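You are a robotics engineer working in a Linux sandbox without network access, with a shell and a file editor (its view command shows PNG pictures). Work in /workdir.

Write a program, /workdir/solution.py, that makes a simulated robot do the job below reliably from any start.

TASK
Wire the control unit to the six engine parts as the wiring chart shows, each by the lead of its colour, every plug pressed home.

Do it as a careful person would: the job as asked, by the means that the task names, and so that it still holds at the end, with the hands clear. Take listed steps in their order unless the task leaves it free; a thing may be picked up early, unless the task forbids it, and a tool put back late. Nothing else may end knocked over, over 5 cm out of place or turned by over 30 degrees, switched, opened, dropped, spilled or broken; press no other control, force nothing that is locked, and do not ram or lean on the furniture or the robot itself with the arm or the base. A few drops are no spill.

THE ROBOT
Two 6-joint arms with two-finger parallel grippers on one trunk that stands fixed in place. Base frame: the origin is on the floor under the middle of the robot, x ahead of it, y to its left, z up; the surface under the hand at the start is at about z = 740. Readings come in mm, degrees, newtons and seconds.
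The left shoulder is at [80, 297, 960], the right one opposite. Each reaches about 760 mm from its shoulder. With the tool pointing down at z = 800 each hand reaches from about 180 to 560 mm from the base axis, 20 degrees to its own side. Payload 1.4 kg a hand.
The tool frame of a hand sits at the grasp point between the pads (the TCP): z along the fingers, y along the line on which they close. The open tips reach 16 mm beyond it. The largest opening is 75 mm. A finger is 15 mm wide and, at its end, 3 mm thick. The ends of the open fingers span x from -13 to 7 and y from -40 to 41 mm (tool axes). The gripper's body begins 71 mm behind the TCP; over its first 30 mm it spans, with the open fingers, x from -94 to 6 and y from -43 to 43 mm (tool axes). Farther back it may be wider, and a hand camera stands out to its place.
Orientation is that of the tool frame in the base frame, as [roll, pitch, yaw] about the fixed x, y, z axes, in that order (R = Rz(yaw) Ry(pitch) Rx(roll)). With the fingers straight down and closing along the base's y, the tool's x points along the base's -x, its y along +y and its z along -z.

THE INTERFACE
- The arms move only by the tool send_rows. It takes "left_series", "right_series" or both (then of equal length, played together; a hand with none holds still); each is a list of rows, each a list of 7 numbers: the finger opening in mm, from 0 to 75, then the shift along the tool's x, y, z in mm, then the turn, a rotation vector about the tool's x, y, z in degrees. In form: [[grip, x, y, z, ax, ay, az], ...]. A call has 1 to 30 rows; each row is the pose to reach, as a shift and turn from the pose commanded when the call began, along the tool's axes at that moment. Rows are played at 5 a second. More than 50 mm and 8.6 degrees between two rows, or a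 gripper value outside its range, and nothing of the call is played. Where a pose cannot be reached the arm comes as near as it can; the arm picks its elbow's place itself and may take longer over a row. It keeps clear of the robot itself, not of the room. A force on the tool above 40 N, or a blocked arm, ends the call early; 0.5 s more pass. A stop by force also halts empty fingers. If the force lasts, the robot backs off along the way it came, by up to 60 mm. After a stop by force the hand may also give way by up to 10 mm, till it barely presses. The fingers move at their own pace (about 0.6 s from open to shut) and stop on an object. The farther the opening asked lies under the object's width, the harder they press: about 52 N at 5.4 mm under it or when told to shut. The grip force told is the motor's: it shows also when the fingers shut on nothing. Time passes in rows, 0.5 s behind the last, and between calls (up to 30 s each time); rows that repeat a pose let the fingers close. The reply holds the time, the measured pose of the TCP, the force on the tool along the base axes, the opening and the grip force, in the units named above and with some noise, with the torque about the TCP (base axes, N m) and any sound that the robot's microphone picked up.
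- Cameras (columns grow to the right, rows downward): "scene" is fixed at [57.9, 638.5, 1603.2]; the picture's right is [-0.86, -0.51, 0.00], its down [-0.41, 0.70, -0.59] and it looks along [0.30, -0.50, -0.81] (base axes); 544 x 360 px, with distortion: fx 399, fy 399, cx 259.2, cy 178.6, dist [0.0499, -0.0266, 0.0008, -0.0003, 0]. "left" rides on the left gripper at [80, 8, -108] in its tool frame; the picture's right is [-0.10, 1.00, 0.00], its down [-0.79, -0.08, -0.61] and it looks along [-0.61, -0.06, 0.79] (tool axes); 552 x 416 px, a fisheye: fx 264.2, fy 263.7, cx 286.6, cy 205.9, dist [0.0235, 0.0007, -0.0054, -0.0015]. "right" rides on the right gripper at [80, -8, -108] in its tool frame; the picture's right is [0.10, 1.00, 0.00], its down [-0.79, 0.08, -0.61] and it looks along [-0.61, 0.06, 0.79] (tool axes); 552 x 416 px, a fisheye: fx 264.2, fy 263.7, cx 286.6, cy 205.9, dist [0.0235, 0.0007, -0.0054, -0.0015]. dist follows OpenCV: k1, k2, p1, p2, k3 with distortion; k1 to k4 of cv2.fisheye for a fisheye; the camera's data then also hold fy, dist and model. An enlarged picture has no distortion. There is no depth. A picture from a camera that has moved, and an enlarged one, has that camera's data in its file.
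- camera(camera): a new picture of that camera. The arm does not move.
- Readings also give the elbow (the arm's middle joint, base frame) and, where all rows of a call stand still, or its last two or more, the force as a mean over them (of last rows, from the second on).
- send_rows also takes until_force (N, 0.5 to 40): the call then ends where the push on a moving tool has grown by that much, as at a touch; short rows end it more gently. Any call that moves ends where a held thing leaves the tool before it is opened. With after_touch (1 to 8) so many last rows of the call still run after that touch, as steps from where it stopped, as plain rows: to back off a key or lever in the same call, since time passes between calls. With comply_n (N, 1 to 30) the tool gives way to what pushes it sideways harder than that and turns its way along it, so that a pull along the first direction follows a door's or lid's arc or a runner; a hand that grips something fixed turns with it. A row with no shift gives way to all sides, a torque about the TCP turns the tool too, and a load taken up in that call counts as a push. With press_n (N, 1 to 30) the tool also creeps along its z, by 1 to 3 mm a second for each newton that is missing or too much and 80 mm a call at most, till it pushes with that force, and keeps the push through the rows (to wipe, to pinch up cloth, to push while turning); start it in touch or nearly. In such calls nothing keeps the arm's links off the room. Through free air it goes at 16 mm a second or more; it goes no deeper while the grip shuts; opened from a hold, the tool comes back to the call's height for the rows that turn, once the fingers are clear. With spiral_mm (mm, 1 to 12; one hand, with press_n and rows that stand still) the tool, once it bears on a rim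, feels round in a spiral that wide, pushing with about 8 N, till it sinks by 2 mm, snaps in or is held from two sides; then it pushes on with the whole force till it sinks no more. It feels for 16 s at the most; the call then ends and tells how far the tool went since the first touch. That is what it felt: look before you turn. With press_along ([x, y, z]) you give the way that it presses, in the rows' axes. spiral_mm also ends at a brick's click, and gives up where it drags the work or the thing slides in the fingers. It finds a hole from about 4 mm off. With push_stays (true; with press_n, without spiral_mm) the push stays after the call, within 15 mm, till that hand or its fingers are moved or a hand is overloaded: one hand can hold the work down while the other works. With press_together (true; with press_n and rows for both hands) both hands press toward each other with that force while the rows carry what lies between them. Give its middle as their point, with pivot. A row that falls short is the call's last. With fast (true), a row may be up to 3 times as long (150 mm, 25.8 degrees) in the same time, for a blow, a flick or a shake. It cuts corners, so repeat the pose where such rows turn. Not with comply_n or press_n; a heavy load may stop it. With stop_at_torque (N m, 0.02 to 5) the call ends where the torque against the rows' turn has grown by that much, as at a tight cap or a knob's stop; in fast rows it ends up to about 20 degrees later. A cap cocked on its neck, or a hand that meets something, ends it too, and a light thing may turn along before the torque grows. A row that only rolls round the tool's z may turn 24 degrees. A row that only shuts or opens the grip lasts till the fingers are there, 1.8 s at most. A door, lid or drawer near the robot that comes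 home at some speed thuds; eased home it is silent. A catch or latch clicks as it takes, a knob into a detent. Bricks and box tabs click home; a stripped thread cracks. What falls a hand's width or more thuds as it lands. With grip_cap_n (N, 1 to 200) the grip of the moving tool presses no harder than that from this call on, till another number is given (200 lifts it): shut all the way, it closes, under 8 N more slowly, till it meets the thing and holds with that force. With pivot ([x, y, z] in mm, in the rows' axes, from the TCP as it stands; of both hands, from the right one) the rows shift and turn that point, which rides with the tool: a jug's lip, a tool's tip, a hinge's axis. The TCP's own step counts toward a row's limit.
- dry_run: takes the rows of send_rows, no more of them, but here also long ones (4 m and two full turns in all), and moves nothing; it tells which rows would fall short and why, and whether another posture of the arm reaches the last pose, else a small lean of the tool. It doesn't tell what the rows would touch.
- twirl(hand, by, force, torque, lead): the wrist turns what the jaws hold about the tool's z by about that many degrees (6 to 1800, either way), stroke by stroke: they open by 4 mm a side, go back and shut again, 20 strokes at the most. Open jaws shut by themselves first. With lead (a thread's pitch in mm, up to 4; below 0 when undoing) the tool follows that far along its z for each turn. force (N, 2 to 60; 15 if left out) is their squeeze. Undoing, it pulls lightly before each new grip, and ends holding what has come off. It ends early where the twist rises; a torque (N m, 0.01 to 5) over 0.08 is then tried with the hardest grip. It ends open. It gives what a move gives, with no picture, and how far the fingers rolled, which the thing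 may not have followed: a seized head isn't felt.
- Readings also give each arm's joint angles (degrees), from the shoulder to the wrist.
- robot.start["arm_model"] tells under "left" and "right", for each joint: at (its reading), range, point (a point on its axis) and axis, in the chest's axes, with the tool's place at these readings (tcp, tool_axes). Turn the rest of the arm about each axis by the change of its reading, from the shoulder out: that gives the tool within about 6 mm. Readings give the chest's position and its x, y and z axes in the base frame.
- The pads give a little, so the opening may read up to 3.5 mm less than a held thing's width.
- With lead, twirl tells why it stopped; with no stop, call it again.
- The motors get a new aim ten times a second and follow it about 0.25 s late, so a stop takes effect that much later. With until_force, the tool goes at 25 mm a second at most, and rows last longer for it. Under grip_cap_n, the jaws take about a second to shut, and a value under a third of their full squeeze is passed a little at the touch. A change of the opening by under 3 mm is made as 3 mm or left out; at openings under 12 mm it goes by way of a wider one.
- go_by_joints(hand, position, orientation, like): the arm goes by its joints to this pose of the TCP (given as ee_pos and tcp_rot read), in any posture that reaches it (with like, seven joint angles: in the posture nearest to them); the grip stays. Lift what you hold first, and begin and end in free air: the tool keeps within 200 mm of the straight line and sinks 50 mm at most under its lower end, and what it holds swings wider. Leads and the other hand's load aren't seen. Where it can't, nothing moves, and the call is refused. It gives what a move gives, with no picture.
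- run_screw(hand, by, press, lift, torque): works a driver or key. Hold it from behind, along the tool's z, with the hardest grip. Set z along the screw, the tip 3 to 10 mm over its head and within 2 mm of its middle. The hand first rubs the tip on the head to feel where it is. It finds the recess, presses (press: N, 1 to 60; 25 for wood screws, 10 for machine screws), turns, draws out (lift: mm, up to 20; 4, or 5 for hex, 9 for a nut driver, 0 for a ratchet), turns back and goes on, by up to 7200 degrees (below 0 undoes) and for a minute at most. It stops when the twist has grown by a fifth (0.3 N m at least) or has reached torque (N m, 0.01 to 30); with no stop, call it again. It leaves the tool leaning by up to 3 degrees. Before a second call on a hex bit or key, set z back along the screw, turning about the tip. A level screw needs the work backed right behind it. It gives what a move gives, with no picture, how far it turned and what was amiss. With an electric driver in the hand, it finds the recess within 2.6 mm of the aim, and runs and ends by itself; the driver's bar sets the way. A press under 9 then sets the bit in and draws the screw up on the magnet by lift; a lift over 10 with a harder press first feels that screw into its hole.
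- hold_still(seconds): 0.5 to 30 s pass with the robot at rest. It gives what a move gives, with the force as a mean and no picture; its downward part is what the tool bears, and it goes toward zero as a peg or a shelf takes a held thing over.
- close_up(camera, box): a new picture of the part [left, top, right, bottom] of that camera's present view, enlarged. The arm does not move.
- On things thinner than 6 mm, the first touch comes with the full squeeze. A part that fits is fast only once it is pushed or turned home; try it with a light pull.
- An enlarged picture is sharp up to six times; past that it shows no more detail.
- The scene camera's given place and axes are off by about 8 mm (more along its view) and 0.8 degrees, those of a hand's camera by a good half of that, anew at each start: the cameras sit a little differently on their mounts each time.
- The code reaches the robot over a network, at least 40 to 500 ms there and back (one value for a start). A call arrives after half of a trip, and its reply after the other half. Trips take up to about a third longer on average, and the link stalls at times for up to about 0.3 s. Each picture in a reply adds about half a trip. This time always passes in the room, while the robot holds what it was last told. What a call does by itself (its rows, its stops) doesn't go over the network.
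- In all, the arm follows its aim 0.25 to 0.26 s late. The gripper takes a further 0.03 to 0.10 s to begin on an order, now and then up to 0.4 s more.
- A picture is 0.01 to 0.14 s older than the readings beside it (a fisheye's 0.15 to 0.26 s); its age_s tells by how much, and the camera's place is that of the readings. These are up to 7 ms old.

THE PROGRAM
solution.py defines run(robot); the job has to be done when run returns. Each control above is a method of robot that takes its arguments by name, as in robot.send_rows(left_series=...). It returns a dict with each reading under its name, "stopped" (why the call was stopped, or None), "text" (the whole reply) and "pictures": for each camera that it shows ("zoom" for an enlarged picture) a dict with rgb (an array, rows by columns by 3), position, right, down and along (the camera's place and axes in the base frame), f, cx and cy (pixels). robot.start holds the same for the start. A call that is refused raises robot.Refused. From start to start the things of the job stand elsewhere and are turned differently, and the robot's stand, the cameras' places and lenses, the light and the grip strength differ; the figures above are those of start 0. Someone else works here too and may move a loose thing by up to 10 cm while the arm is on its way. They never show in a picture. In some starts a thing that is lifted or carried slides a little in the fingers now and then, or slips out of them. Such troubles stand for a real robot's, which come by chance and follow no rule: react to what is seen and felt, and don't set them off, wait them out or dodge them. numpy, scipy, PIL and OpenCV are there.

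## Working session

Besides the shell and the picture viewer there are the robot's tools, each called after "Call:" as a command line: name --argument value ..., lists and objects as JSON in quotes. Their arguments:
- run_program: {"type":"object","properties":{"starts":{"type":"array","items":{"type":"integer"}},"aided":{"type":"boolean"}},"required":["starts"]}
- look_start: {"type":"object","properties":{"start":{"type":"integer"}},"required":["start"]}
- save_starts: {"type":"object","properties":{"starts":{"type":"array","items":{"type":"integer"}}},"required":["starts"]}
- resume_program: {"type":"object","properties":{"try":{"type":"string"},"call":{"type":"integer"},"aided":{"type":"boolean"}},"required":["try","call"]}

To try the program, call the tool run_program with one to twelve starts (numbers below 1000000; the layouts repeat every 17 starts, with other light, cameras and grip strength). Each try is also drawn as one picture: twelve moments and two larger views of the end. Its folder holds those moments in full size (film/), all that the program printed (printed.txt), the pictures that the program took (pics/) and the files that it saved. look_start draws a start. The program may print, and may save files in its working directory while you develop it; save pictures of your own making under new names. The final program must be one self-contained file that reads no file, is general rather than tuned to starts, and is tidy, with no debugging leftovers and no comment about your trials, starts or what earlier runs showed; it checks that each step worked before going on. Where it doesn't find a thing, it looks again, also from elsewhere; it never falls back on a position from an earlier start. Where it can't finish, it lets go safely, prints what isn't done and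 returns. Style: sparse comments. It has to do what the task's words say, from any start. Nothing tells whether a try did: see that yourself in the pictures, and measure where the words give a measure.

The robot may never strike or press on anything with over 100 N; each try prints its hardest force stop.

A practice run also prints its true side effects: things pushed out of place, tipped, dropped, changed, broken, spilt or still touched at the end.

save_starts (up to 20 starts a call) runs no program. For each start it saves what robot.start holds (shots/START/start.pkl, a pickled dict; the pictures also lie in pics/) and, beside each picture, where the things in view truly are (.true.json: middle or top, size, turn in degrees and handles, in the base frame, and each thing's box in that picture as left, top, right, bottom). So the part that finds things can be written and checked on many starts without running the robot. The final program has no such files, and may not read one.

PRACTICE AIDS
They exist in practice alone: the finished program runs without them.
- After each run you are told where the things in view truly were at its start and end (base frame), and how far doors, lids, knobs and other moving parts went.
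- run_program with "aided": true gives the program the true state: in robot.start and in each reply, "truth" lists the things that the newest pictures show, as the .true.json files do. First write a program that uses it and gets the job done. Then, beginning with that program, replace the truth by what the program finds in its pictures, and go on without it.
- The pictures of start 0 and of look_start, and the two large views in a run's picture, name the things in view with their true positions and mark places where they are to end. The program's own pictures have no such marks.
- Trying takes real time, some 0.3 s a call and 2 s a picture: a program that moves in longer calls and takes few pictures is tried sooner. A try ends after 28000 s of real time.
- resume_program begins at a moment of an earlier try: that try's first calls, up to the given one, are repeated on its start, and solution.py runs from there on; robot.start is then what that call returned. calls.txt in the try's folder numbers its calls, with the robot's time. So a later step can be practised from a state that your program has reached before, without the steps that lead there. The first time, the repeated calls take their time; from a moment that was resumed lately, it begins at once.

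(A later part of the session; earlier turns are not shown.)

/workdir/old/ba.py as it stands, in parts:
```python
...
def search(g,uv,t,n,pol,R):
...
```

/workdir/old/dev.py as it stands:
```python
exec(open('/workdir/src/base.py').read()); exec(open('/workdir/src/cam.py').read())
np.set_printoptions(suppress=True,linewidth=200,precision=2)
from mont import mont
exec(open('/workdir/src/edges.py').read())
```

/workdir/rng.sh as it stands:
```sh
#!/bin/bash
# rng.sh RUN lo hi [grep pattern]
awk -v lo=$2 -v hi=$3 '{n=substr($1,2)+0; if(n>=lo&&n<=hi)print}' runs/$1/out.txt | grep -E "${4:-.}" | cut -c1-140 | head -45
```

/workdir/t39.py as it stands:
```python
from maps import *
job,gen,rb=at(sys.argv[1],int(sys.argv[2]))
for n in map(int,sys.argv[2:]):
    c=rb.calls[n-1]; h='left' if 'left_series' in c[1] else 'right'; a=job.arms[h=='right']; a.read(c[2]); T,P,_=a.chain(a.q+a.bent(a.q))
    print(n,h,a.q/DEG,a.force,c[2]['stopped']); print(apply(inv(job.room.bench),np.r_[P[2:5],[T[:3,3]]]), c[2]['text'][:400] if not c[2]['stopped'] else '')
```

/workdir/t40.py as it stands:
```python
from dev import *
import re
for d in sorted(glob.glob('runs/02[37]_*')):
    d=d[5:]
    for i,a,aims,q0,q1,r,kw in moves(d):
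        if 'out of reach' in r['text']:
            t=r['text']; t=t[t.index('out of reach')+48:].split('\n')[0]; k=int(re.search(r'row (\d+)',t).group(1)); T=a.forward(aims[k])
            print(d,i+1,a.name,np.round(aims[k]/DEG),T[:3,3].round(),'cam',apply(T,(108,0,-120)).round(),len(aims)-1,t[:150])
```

View /workdir/v/m.png

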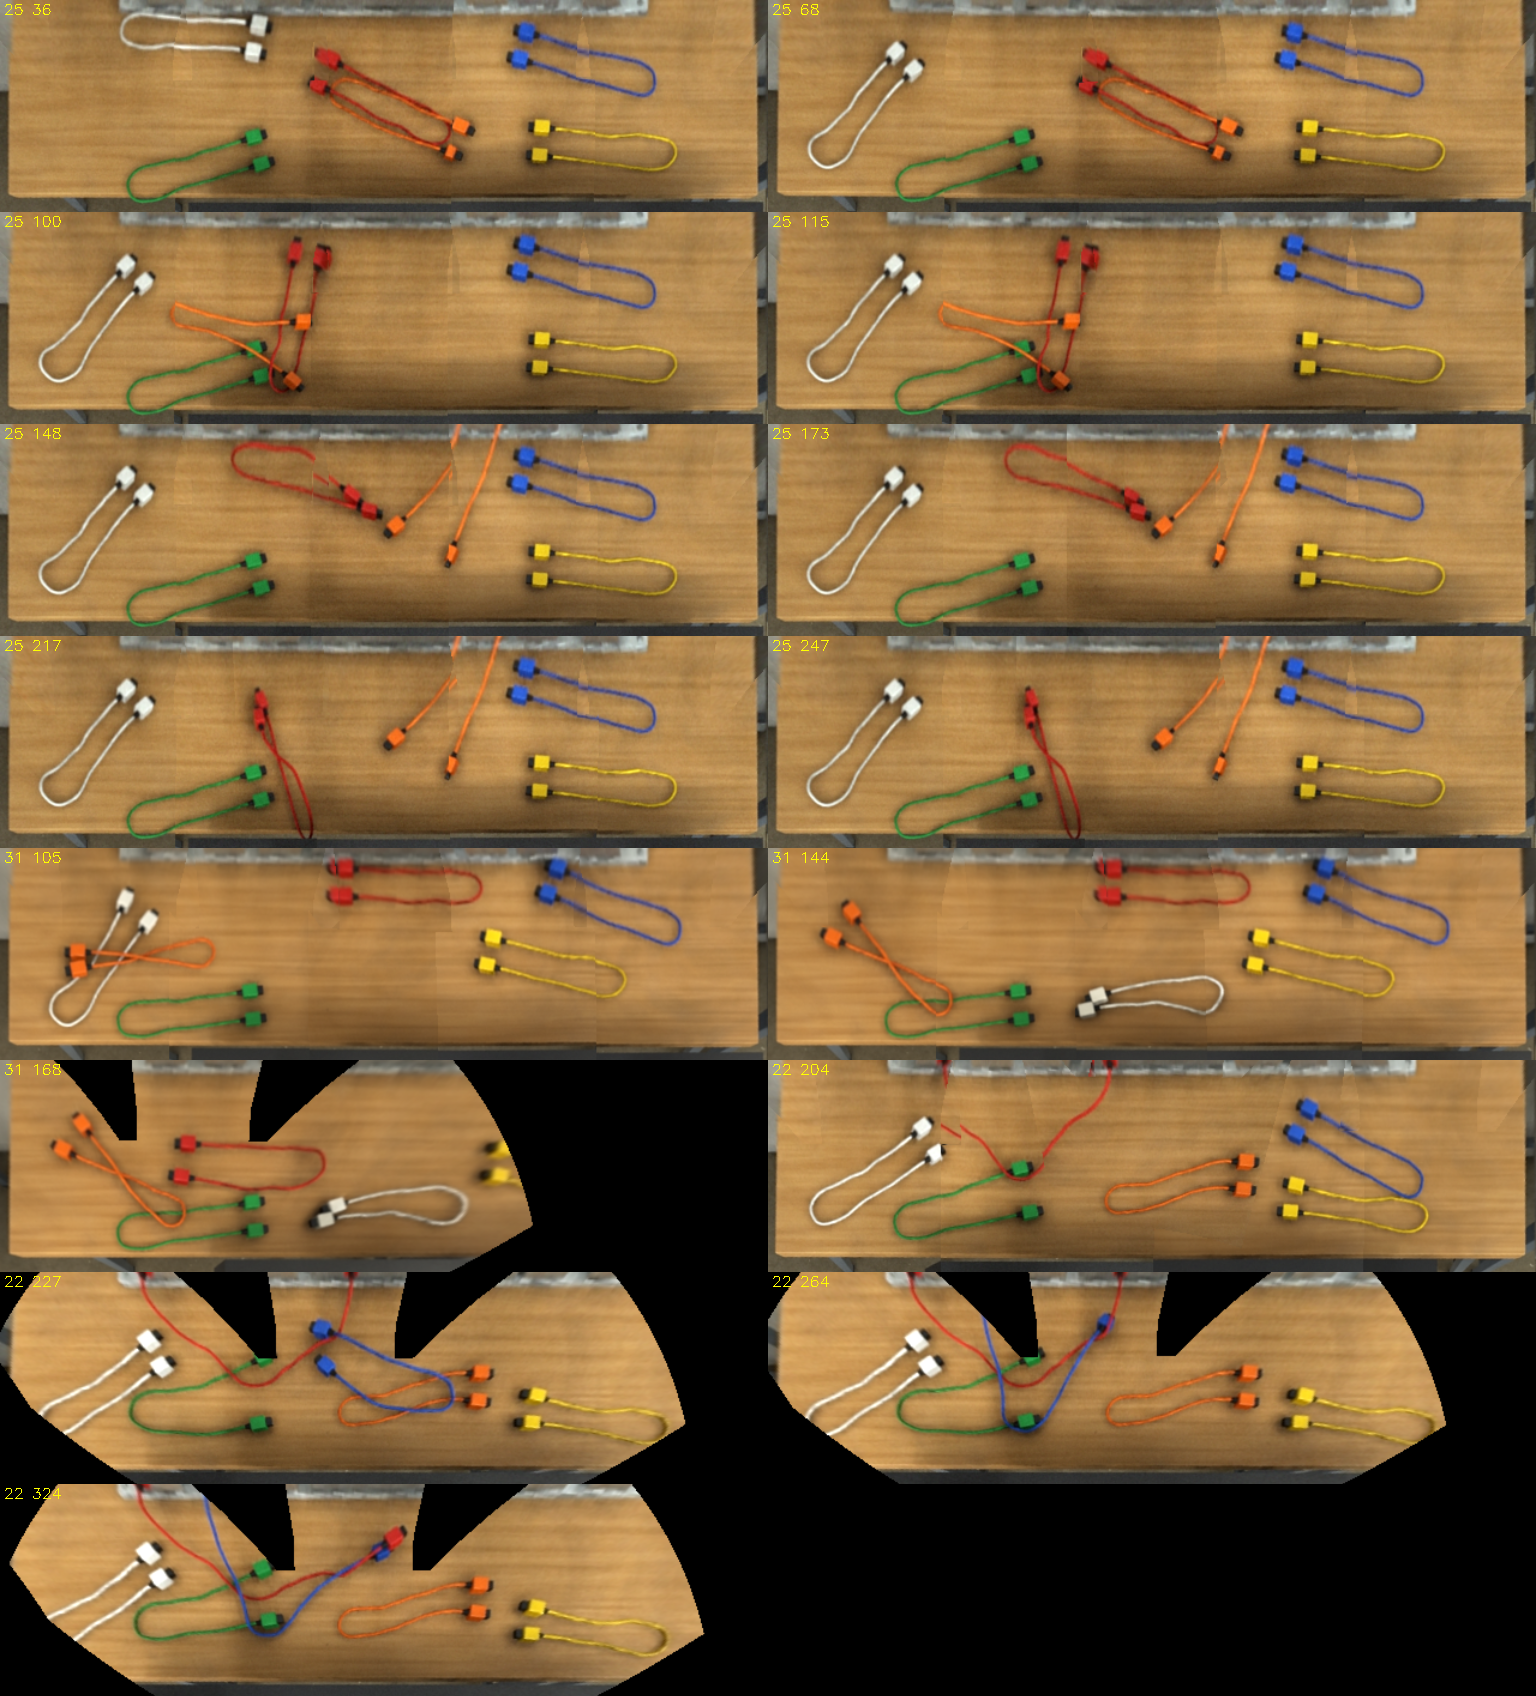

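```bash
cd /workdir; python3 maps.py 023_start0 0 40 023_start1 0 40 023_start2 0 40 $(for s in 20 21 22 23 24 26 27 28 29 30 31; do echo 027_start$s 0 40; done); python3 -c "
import cv2;i=cv2.imread('v/m.png');cv2.imwrite('v/m.png',cv2.resize(i,None,fx=.8,fy=.8,interpolation=cv2.INTER_AREA))"; grep -h BENCH runs/027_*/out.txt runs/023_*/out.txt | cut -c1-50 | tr '\n' ' '
```

```text
[26] BENCH [538.2  132.35 787.  ] [26] BENCH [534.3   90.37 787.  ] [24] BENCH [487.01  32.2  787.  ] [26] BENCH [537.45  -9.18 787.  ] [26] BENCH [484.55  95.72 787.  ] [26] BENCH [483.64 146.01 787.  ] [24] BENCH [487.88  36.58 787.  ] [26] BENCH [540.99  89.42 787.  ] [26] BENCH [483.8   97.03 787.  ] [26] BENCH [536.83  43.71 787.  ] [26] BENCH [538.52 189.3  787.  ] [26] BENCH [486.31 142.2  787.  ] [26] BENCH [486.38 143.63 787.  ] [26] BENCH [538.44 140.17 787.  ] [26] BENCH [485.57 142.96 787.  ] [26] BENCH [488.56  32.46 787.  ] Traceback (most recent call last):
  File "/workdir/maps.py", line 18, in <module>
    job,gen,rb=at(d); calls=rb.calls
               ~~^^^
  File "/workdir/maps.py", line 7, in at
    rb=Replay(d); job=Job(rb); S=pickle.load(open(rb.d+'/states.pkl','rb')); k=max(k for k in S if k<=n); _restore(job,S[k]); rb.i=k
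                                             ~~~~^^^^^^^^^^^^^^^^^^^^^^^^^
FileNotFoundError: [Errno 2] No such file or directory: '/workdir/runs/023_start0/states.pkl'
```

View /workdir/v/m.png

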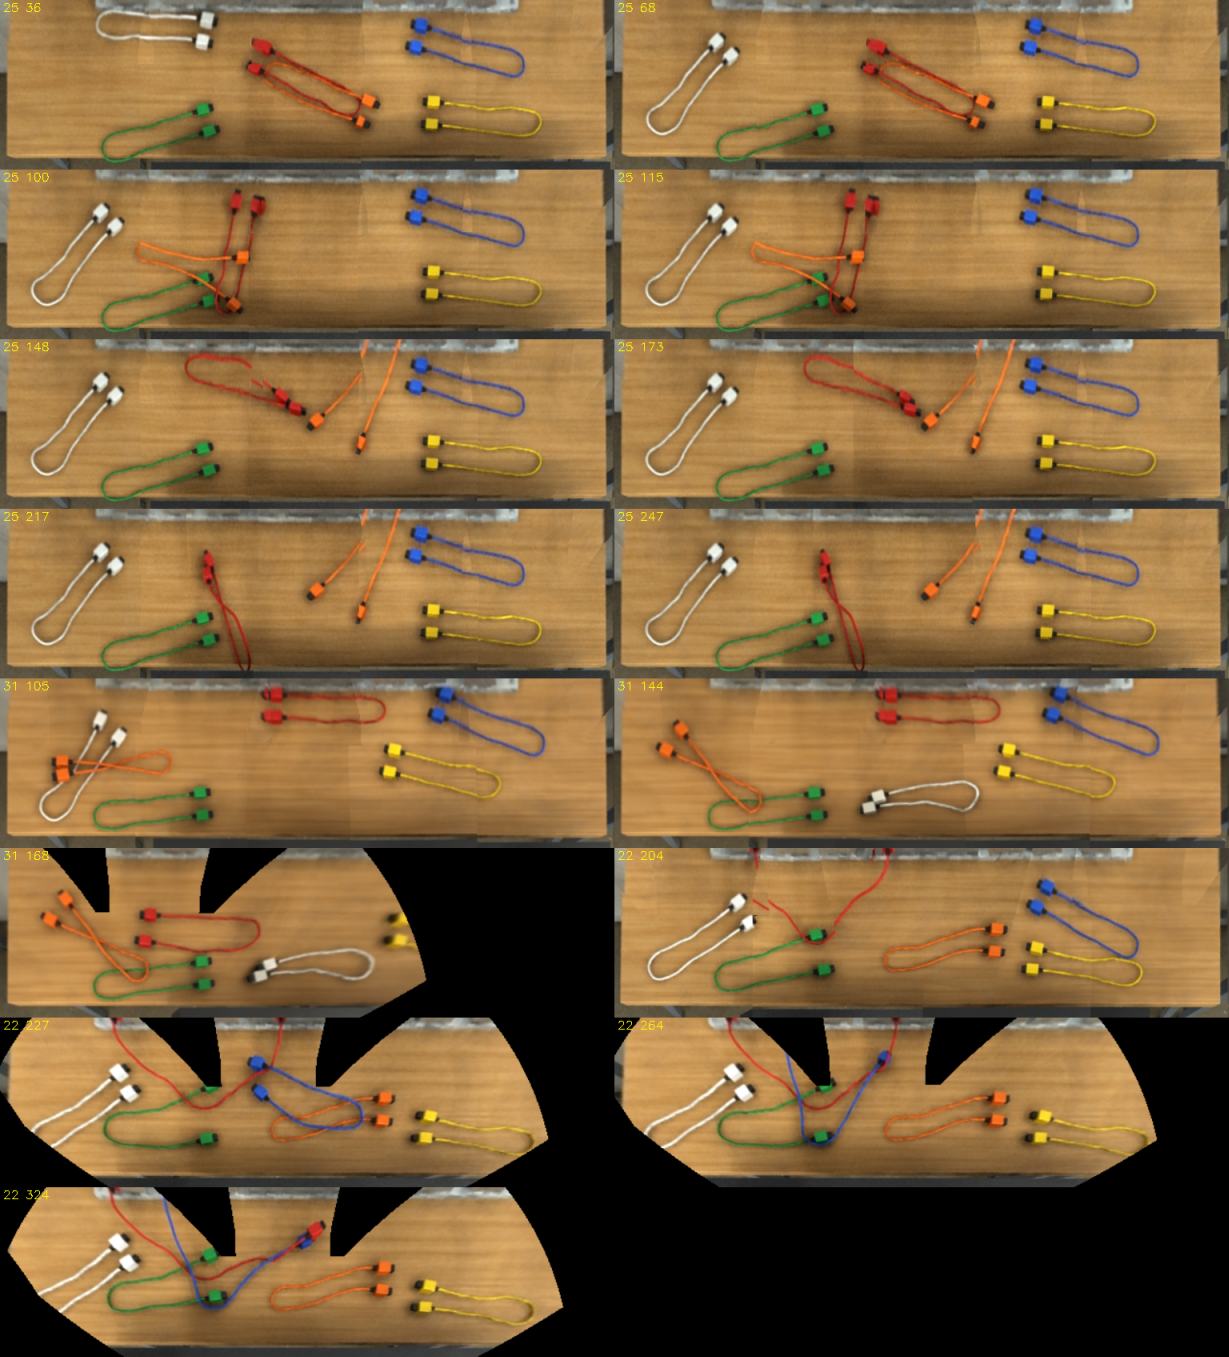

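```bash
cd /workdir; python3 maps.py $(for s in 20 21 22 23 26 27 28 29 30 31; do echo 027_start$s 0 40; done) && python3 -c "
import cv2;i=cv2.imread('v/m.png');cv2.imwrite('v/m2.png',cv2.resize(i,None,fx=.75,fy=.75,interpolation=cv2.INTER_AREA))"
```

```text
(no output)
```

View /workdir/v/m2.png

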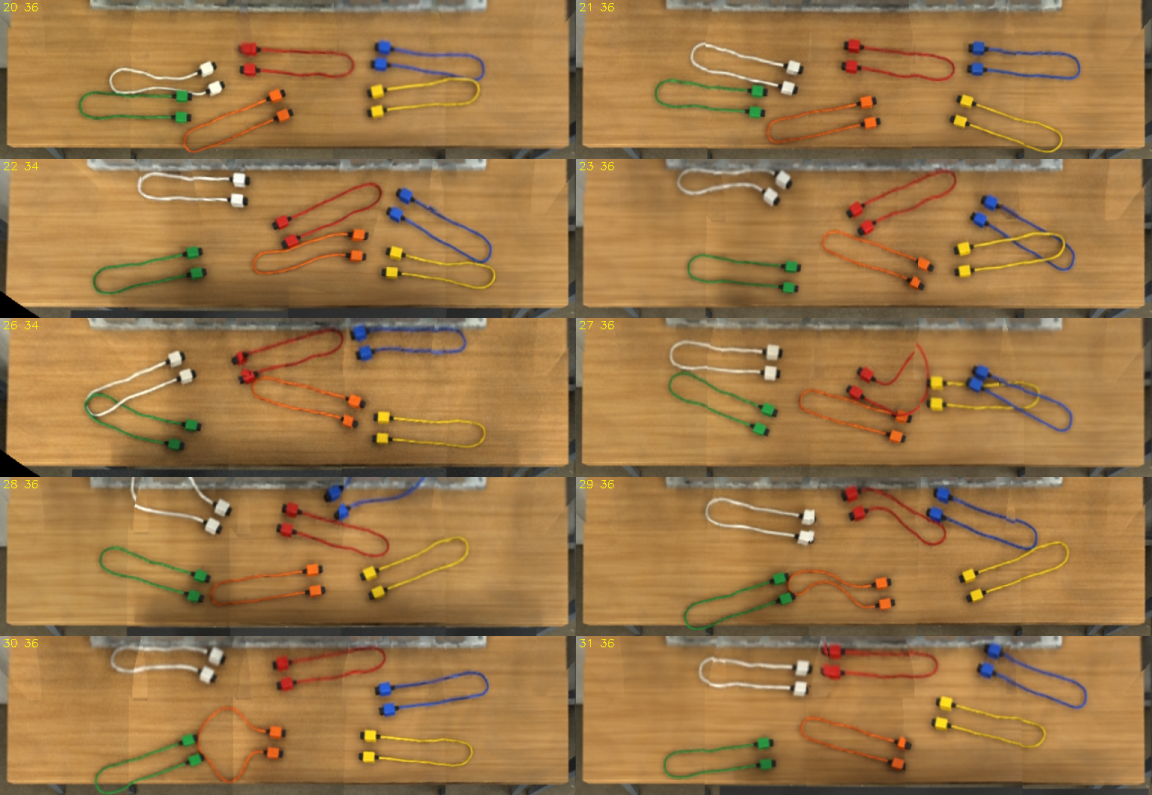

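```bash
cd /workdir; python3 t40.py | cut -c1-150; python3 - <<'E'
import glob,re
rows=[]
for f in sorted(glob.glob('runs/027_*/out.txt')):
    p=None
    for l in open(f):
        if 'PLAN park' in l or 'PLAN stage' in l: p=re.search(r'\[ *(-?[\d.]+) +(-?[\d.]+) *\]',l[6:]).groups()
        m=re.search(r'pinch ([\d.]+) \[ *(\S+) +(\S+) +([-\d.]+)',l)
        if m: rows.append((float(m[1]),float(m[4]),round(float(p[0])),round(float(p[1])),f[14:16]))
rows.sort(); print(rows[:16]); print(rows[-6:]); import numpy as np
a=np.array([r[:2] for r in rows]); print(len(a),np.percentile(a,[5,25,50,75,95],axis=0).T)
E
python3 -c "
import cv2;i=cv2.imread('shots/13/pics/000_scene.png');cv2.imwrite('v/m2.png',cv2.resize(i,None,fx=1.6,fy=1.6,interpolation=cv2.INTER_CUBIC))"
```

```text
027_start21 407 right [-16.  20. 143.  15.  -0.   2.] [ 256. -352.  749.] cam [ 149. -318.  865.] 3 row 2 (row 2: the arm would meet the robot's body;
027_start22 449 left [ 32.  16. 140.  11.   1.  25.] [273. 452. 768.] cam [144. 428. 863.] 4 row 4 (row 4: the arm would meet the robot's body; short 
027_start24 629 left [ 55.  18. 141.  13.  -4. -17.] [201. 495. 761.] cam [164. 375. 862.] 3 row 1 (row 1: the arm would meet the robot's body; short 
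027_start24 705 left [ -51.   26.  126.   32.  -10. -106.] [238.  58. 765.] cam [166. -47. 864.] 3 row 1 (row 1: the arm would meet the robot's body; 
027_start26 244 right [ 45.  12. 136.  32.  -9. -72.] [ 240. -139.  796.] cam [ 302. -247.  899.] 25 row 24 (row 24: the arm would meet the robot's bo
027_start29 366 left [ 31.  25. 135.  19.   2.  26.] [259. 437. 750.] cam [146. 429. 865.] 3 row 2 (row 2: the arm would meet the robot's body; short 
[(0.0, 0.79, -35, 250, '25'), (0.0, 2.41, -69, -105, '30'), (0.0, 3.46, -74, -23, '30'), (0.0, 12.31, -63, 119, '30'), (0.8, 0.55, -29, -212, '30'), (1.3, -1.04, -24, 391, '30'), (1.4, 0.57, -35, -161, '31'), (1.4, 4.83, -59, -208, '22'), (1.7, 0.46, -19, 412, '23'), (1.9, -0.85, -37, 328, '22'), (1.9, 0.42, -26, -396, '26'), (2.0, 0.02, -49, 346, '29'), (2.1, 1.13, -79, 366, '30'), (2.1, 1.83, -230, 308, '24'), (2.1, 3.09, -186, -254, '30'), (2.1, 3.75, -94, -72, '28')]
[(3.4, 1.16, -99, -466, '21'), (3.4, 2.08, -94, 383, '21'), (3.4, 4.38, -148, 414, '28'), (3.5, 1.06, -154, 119, '31'), (3.5, 2.58, -179, -453, '22'), (3.5, 3.25, -140, 74, '26')]
129 [[ 1.4    2.4    2.8    3.     3.3  ]
 [-0.128  1.26   2.08   3.15   5.348]]
```

View /workdir/v/m2.png

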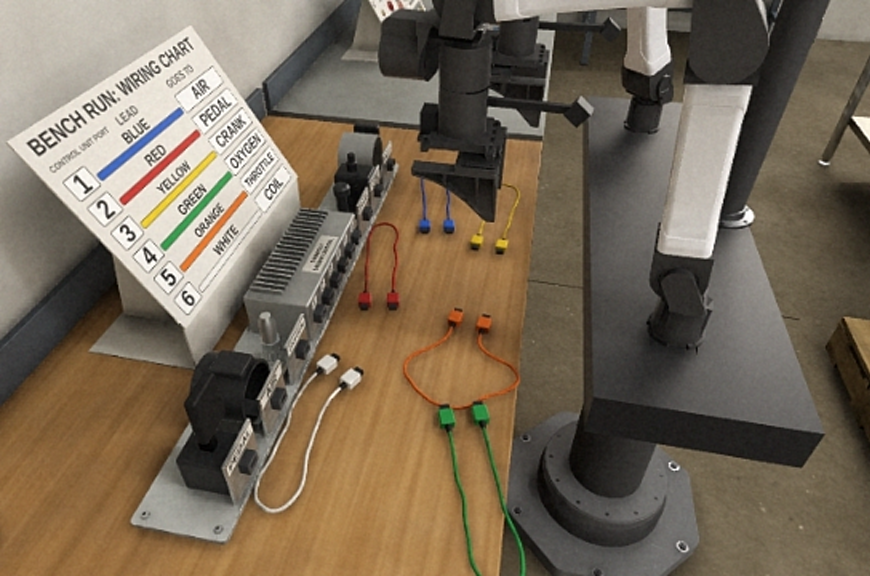

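```bash
cd /workdir; python3 t39.py 027_start26 357 389 416 | cut -c1-150; python3 t39.py 027_start27 749 | cut -c1-150;  python3 t39.py 027_start31 804 | cut -c1-150; python3 t39.py 027_start20 217 | cut -c1-150; ./rng.sh 027_start27 735 752;  ./rng.sh 027_start31 795 806; ./rng.sh 027_start20 150 262 "PLAN|grip|lay|TROUB|down"
```

```text
357 left [ 14.66  44.68  88.48  75.59   6.78 -66.65] [-0.2  0.  -0.1] stopped in row 8 (left hand): the arm was blocked (forearm on something outside)
[[-227.72  315.61  359.26]
 [ -17.12  371.66  232.25]
 [ -53.54  361.97  168.54]
 [-132.18  276.     41.92]] 
389 left [ 17.12  46.28  87.73  77.36  14.31 -64.72] [-0.1 -0.6  0.3] stopped in row 7 (left hand): the arm was blocked (forearm on something outside)
[[-225.31  325.7   353.97]
 [ -19.13  390.2   223.76]
 [ -57.83  378.09  161.84]
 [-128.38  269.63   48.41]] 
416 left [ 14.45  44.8   87.96  76.27   6.33 -65.49] [-1.1 -2.3 -0.2] stopped in row 8 (left hand): the arm was blocked (forearm on something outside)
[[-227.13  314.98  358.85]
 [ -15.49  370.49  233.34]
 [ -52.25  360.85  169.82]
 [-133.15  276.38   43.63]] 
749 right [ 36.6   37.21 110.63  38.47  33.17 100.97] [ 0.7 -0.9  0.1] stopped in row 3 (right hand): the force on the tool passed its limit at 40 N (
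[[-338.19 -278.93  382.64]
 [-193.09 -172.43  205.86]
 [-197.65 -175.77  131.99]
 [-170.48 -221.    -31.71]] 
804 right [ 35.89  21.33 139.26  10.89 -32.31 -56.46] [ 0.4 -0.3  0.3] stopped in row 1 (right hand): the force on the tool passed its limit at 40 N (
[[-333.76 -370.04  418.15]
 [-224.16 -292.53  204.58]
 [-216.33 -286.99  131.22]
 [-252.58 -237.94  -29.65]] 
217 left [20.29 65.87 74.73 80.7  50.58 50.38] [-4.5 -1.7  2.2] stopped in row 9 (left hand): the arm was blocked (forearm on something outside); the 
[[-233.74  258.38  280.02]
 [ -45.74  329.26  127.59]
 [ -96.77  310.02   77.57]
 [-165.12  166.69   11.43]] 
[738] inspect white 0.66 0.97 [ 366.91 -142.74  746.78] [-59.58  -0.31  -1.06]
[738] best 2.35 COIL
[738] PLAN white [-175.19 -231.26] -59.58 right (31 False 0) COIL 2.35
[740] inspect white 0.52 0.76 [ 367.12 -143.18  748.01] [-59.69  -0.15  -1.12]
[743] inspect white 0.51 0.77 [ 367.8  -144.41  748.16] [-59.77  -0.08  -0.73]
[748] down 0.26 12 0.0 [2.4  0.15 0.39] [ 0.1 -4.1  2.3]
[749] TROUBLE the right arm stopped short: stopped in row 3 (right hand): the force on the tool passed its limit at 40 N (the readings are f
[751] STEP white
[795] inspect white 0.64 0.83 [236.13 -94.65 748.96] [101.2   -1.49   0.64]
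[798] inspect white 0.68 0.77 [234.11 -91.43 747.99] [102.48  -1.46   2.2 ]
[803] down 0.0 0 0.0 [ 0.78 -2.06  2.68] [ 1.4 -6.2 18.2]
[804] TROUBLE the right arm stopped short: stopped in row 1 (right hand): the force on the tool passed its limit at 40 N (the readings are f
[806] STEP white
[167] PLAN red [-92.73 241.37] 19.55 left (31 False 0) None 12.73
[177] down 0.0 0 0.0 [-1.53  1.23 -0.51] [-10.9  -2.6  14.2]
[178] grip 13.1
[180] lay [-70.  75.] [-40.65  12.   -26.  ] 13.1
[195] PLAN red [-57.44  90.04] -62.66 left (31 False 0) 2 0.13
[205] down 0.0 0 0.0 [-0.26  1.31 -0.08] [-2.4  2.6  9.3]
[206] grip 13.1
[208] lay [-130.  150.] [-34.58  12.    26.  ] 13.1
[217] TROUBLE the left arm stopped short: stopped in row 9 (left hand): the arm was blocked (forearm on something outside); the commanded po
[223] PLAN red [-157.02  144.75] -76.96 left (31 False 0) None 12.55
[233] down 0.0 0 0.0 [-0.82 -1.43 -0.53] [-5.4  2.7 12.1]
[234] grip 13.2
[236] lay [-70. 165.] [-27.  12. -26.] 13.1
[251] PLAN red [-71.01 171.29] -61.13 left (31 False 0) 2 0.31
[258] down 0.0 0 0.0 [0.39 0.82 0.42] [-1.6  1.5  2.4]
[259] grip 18.9
```

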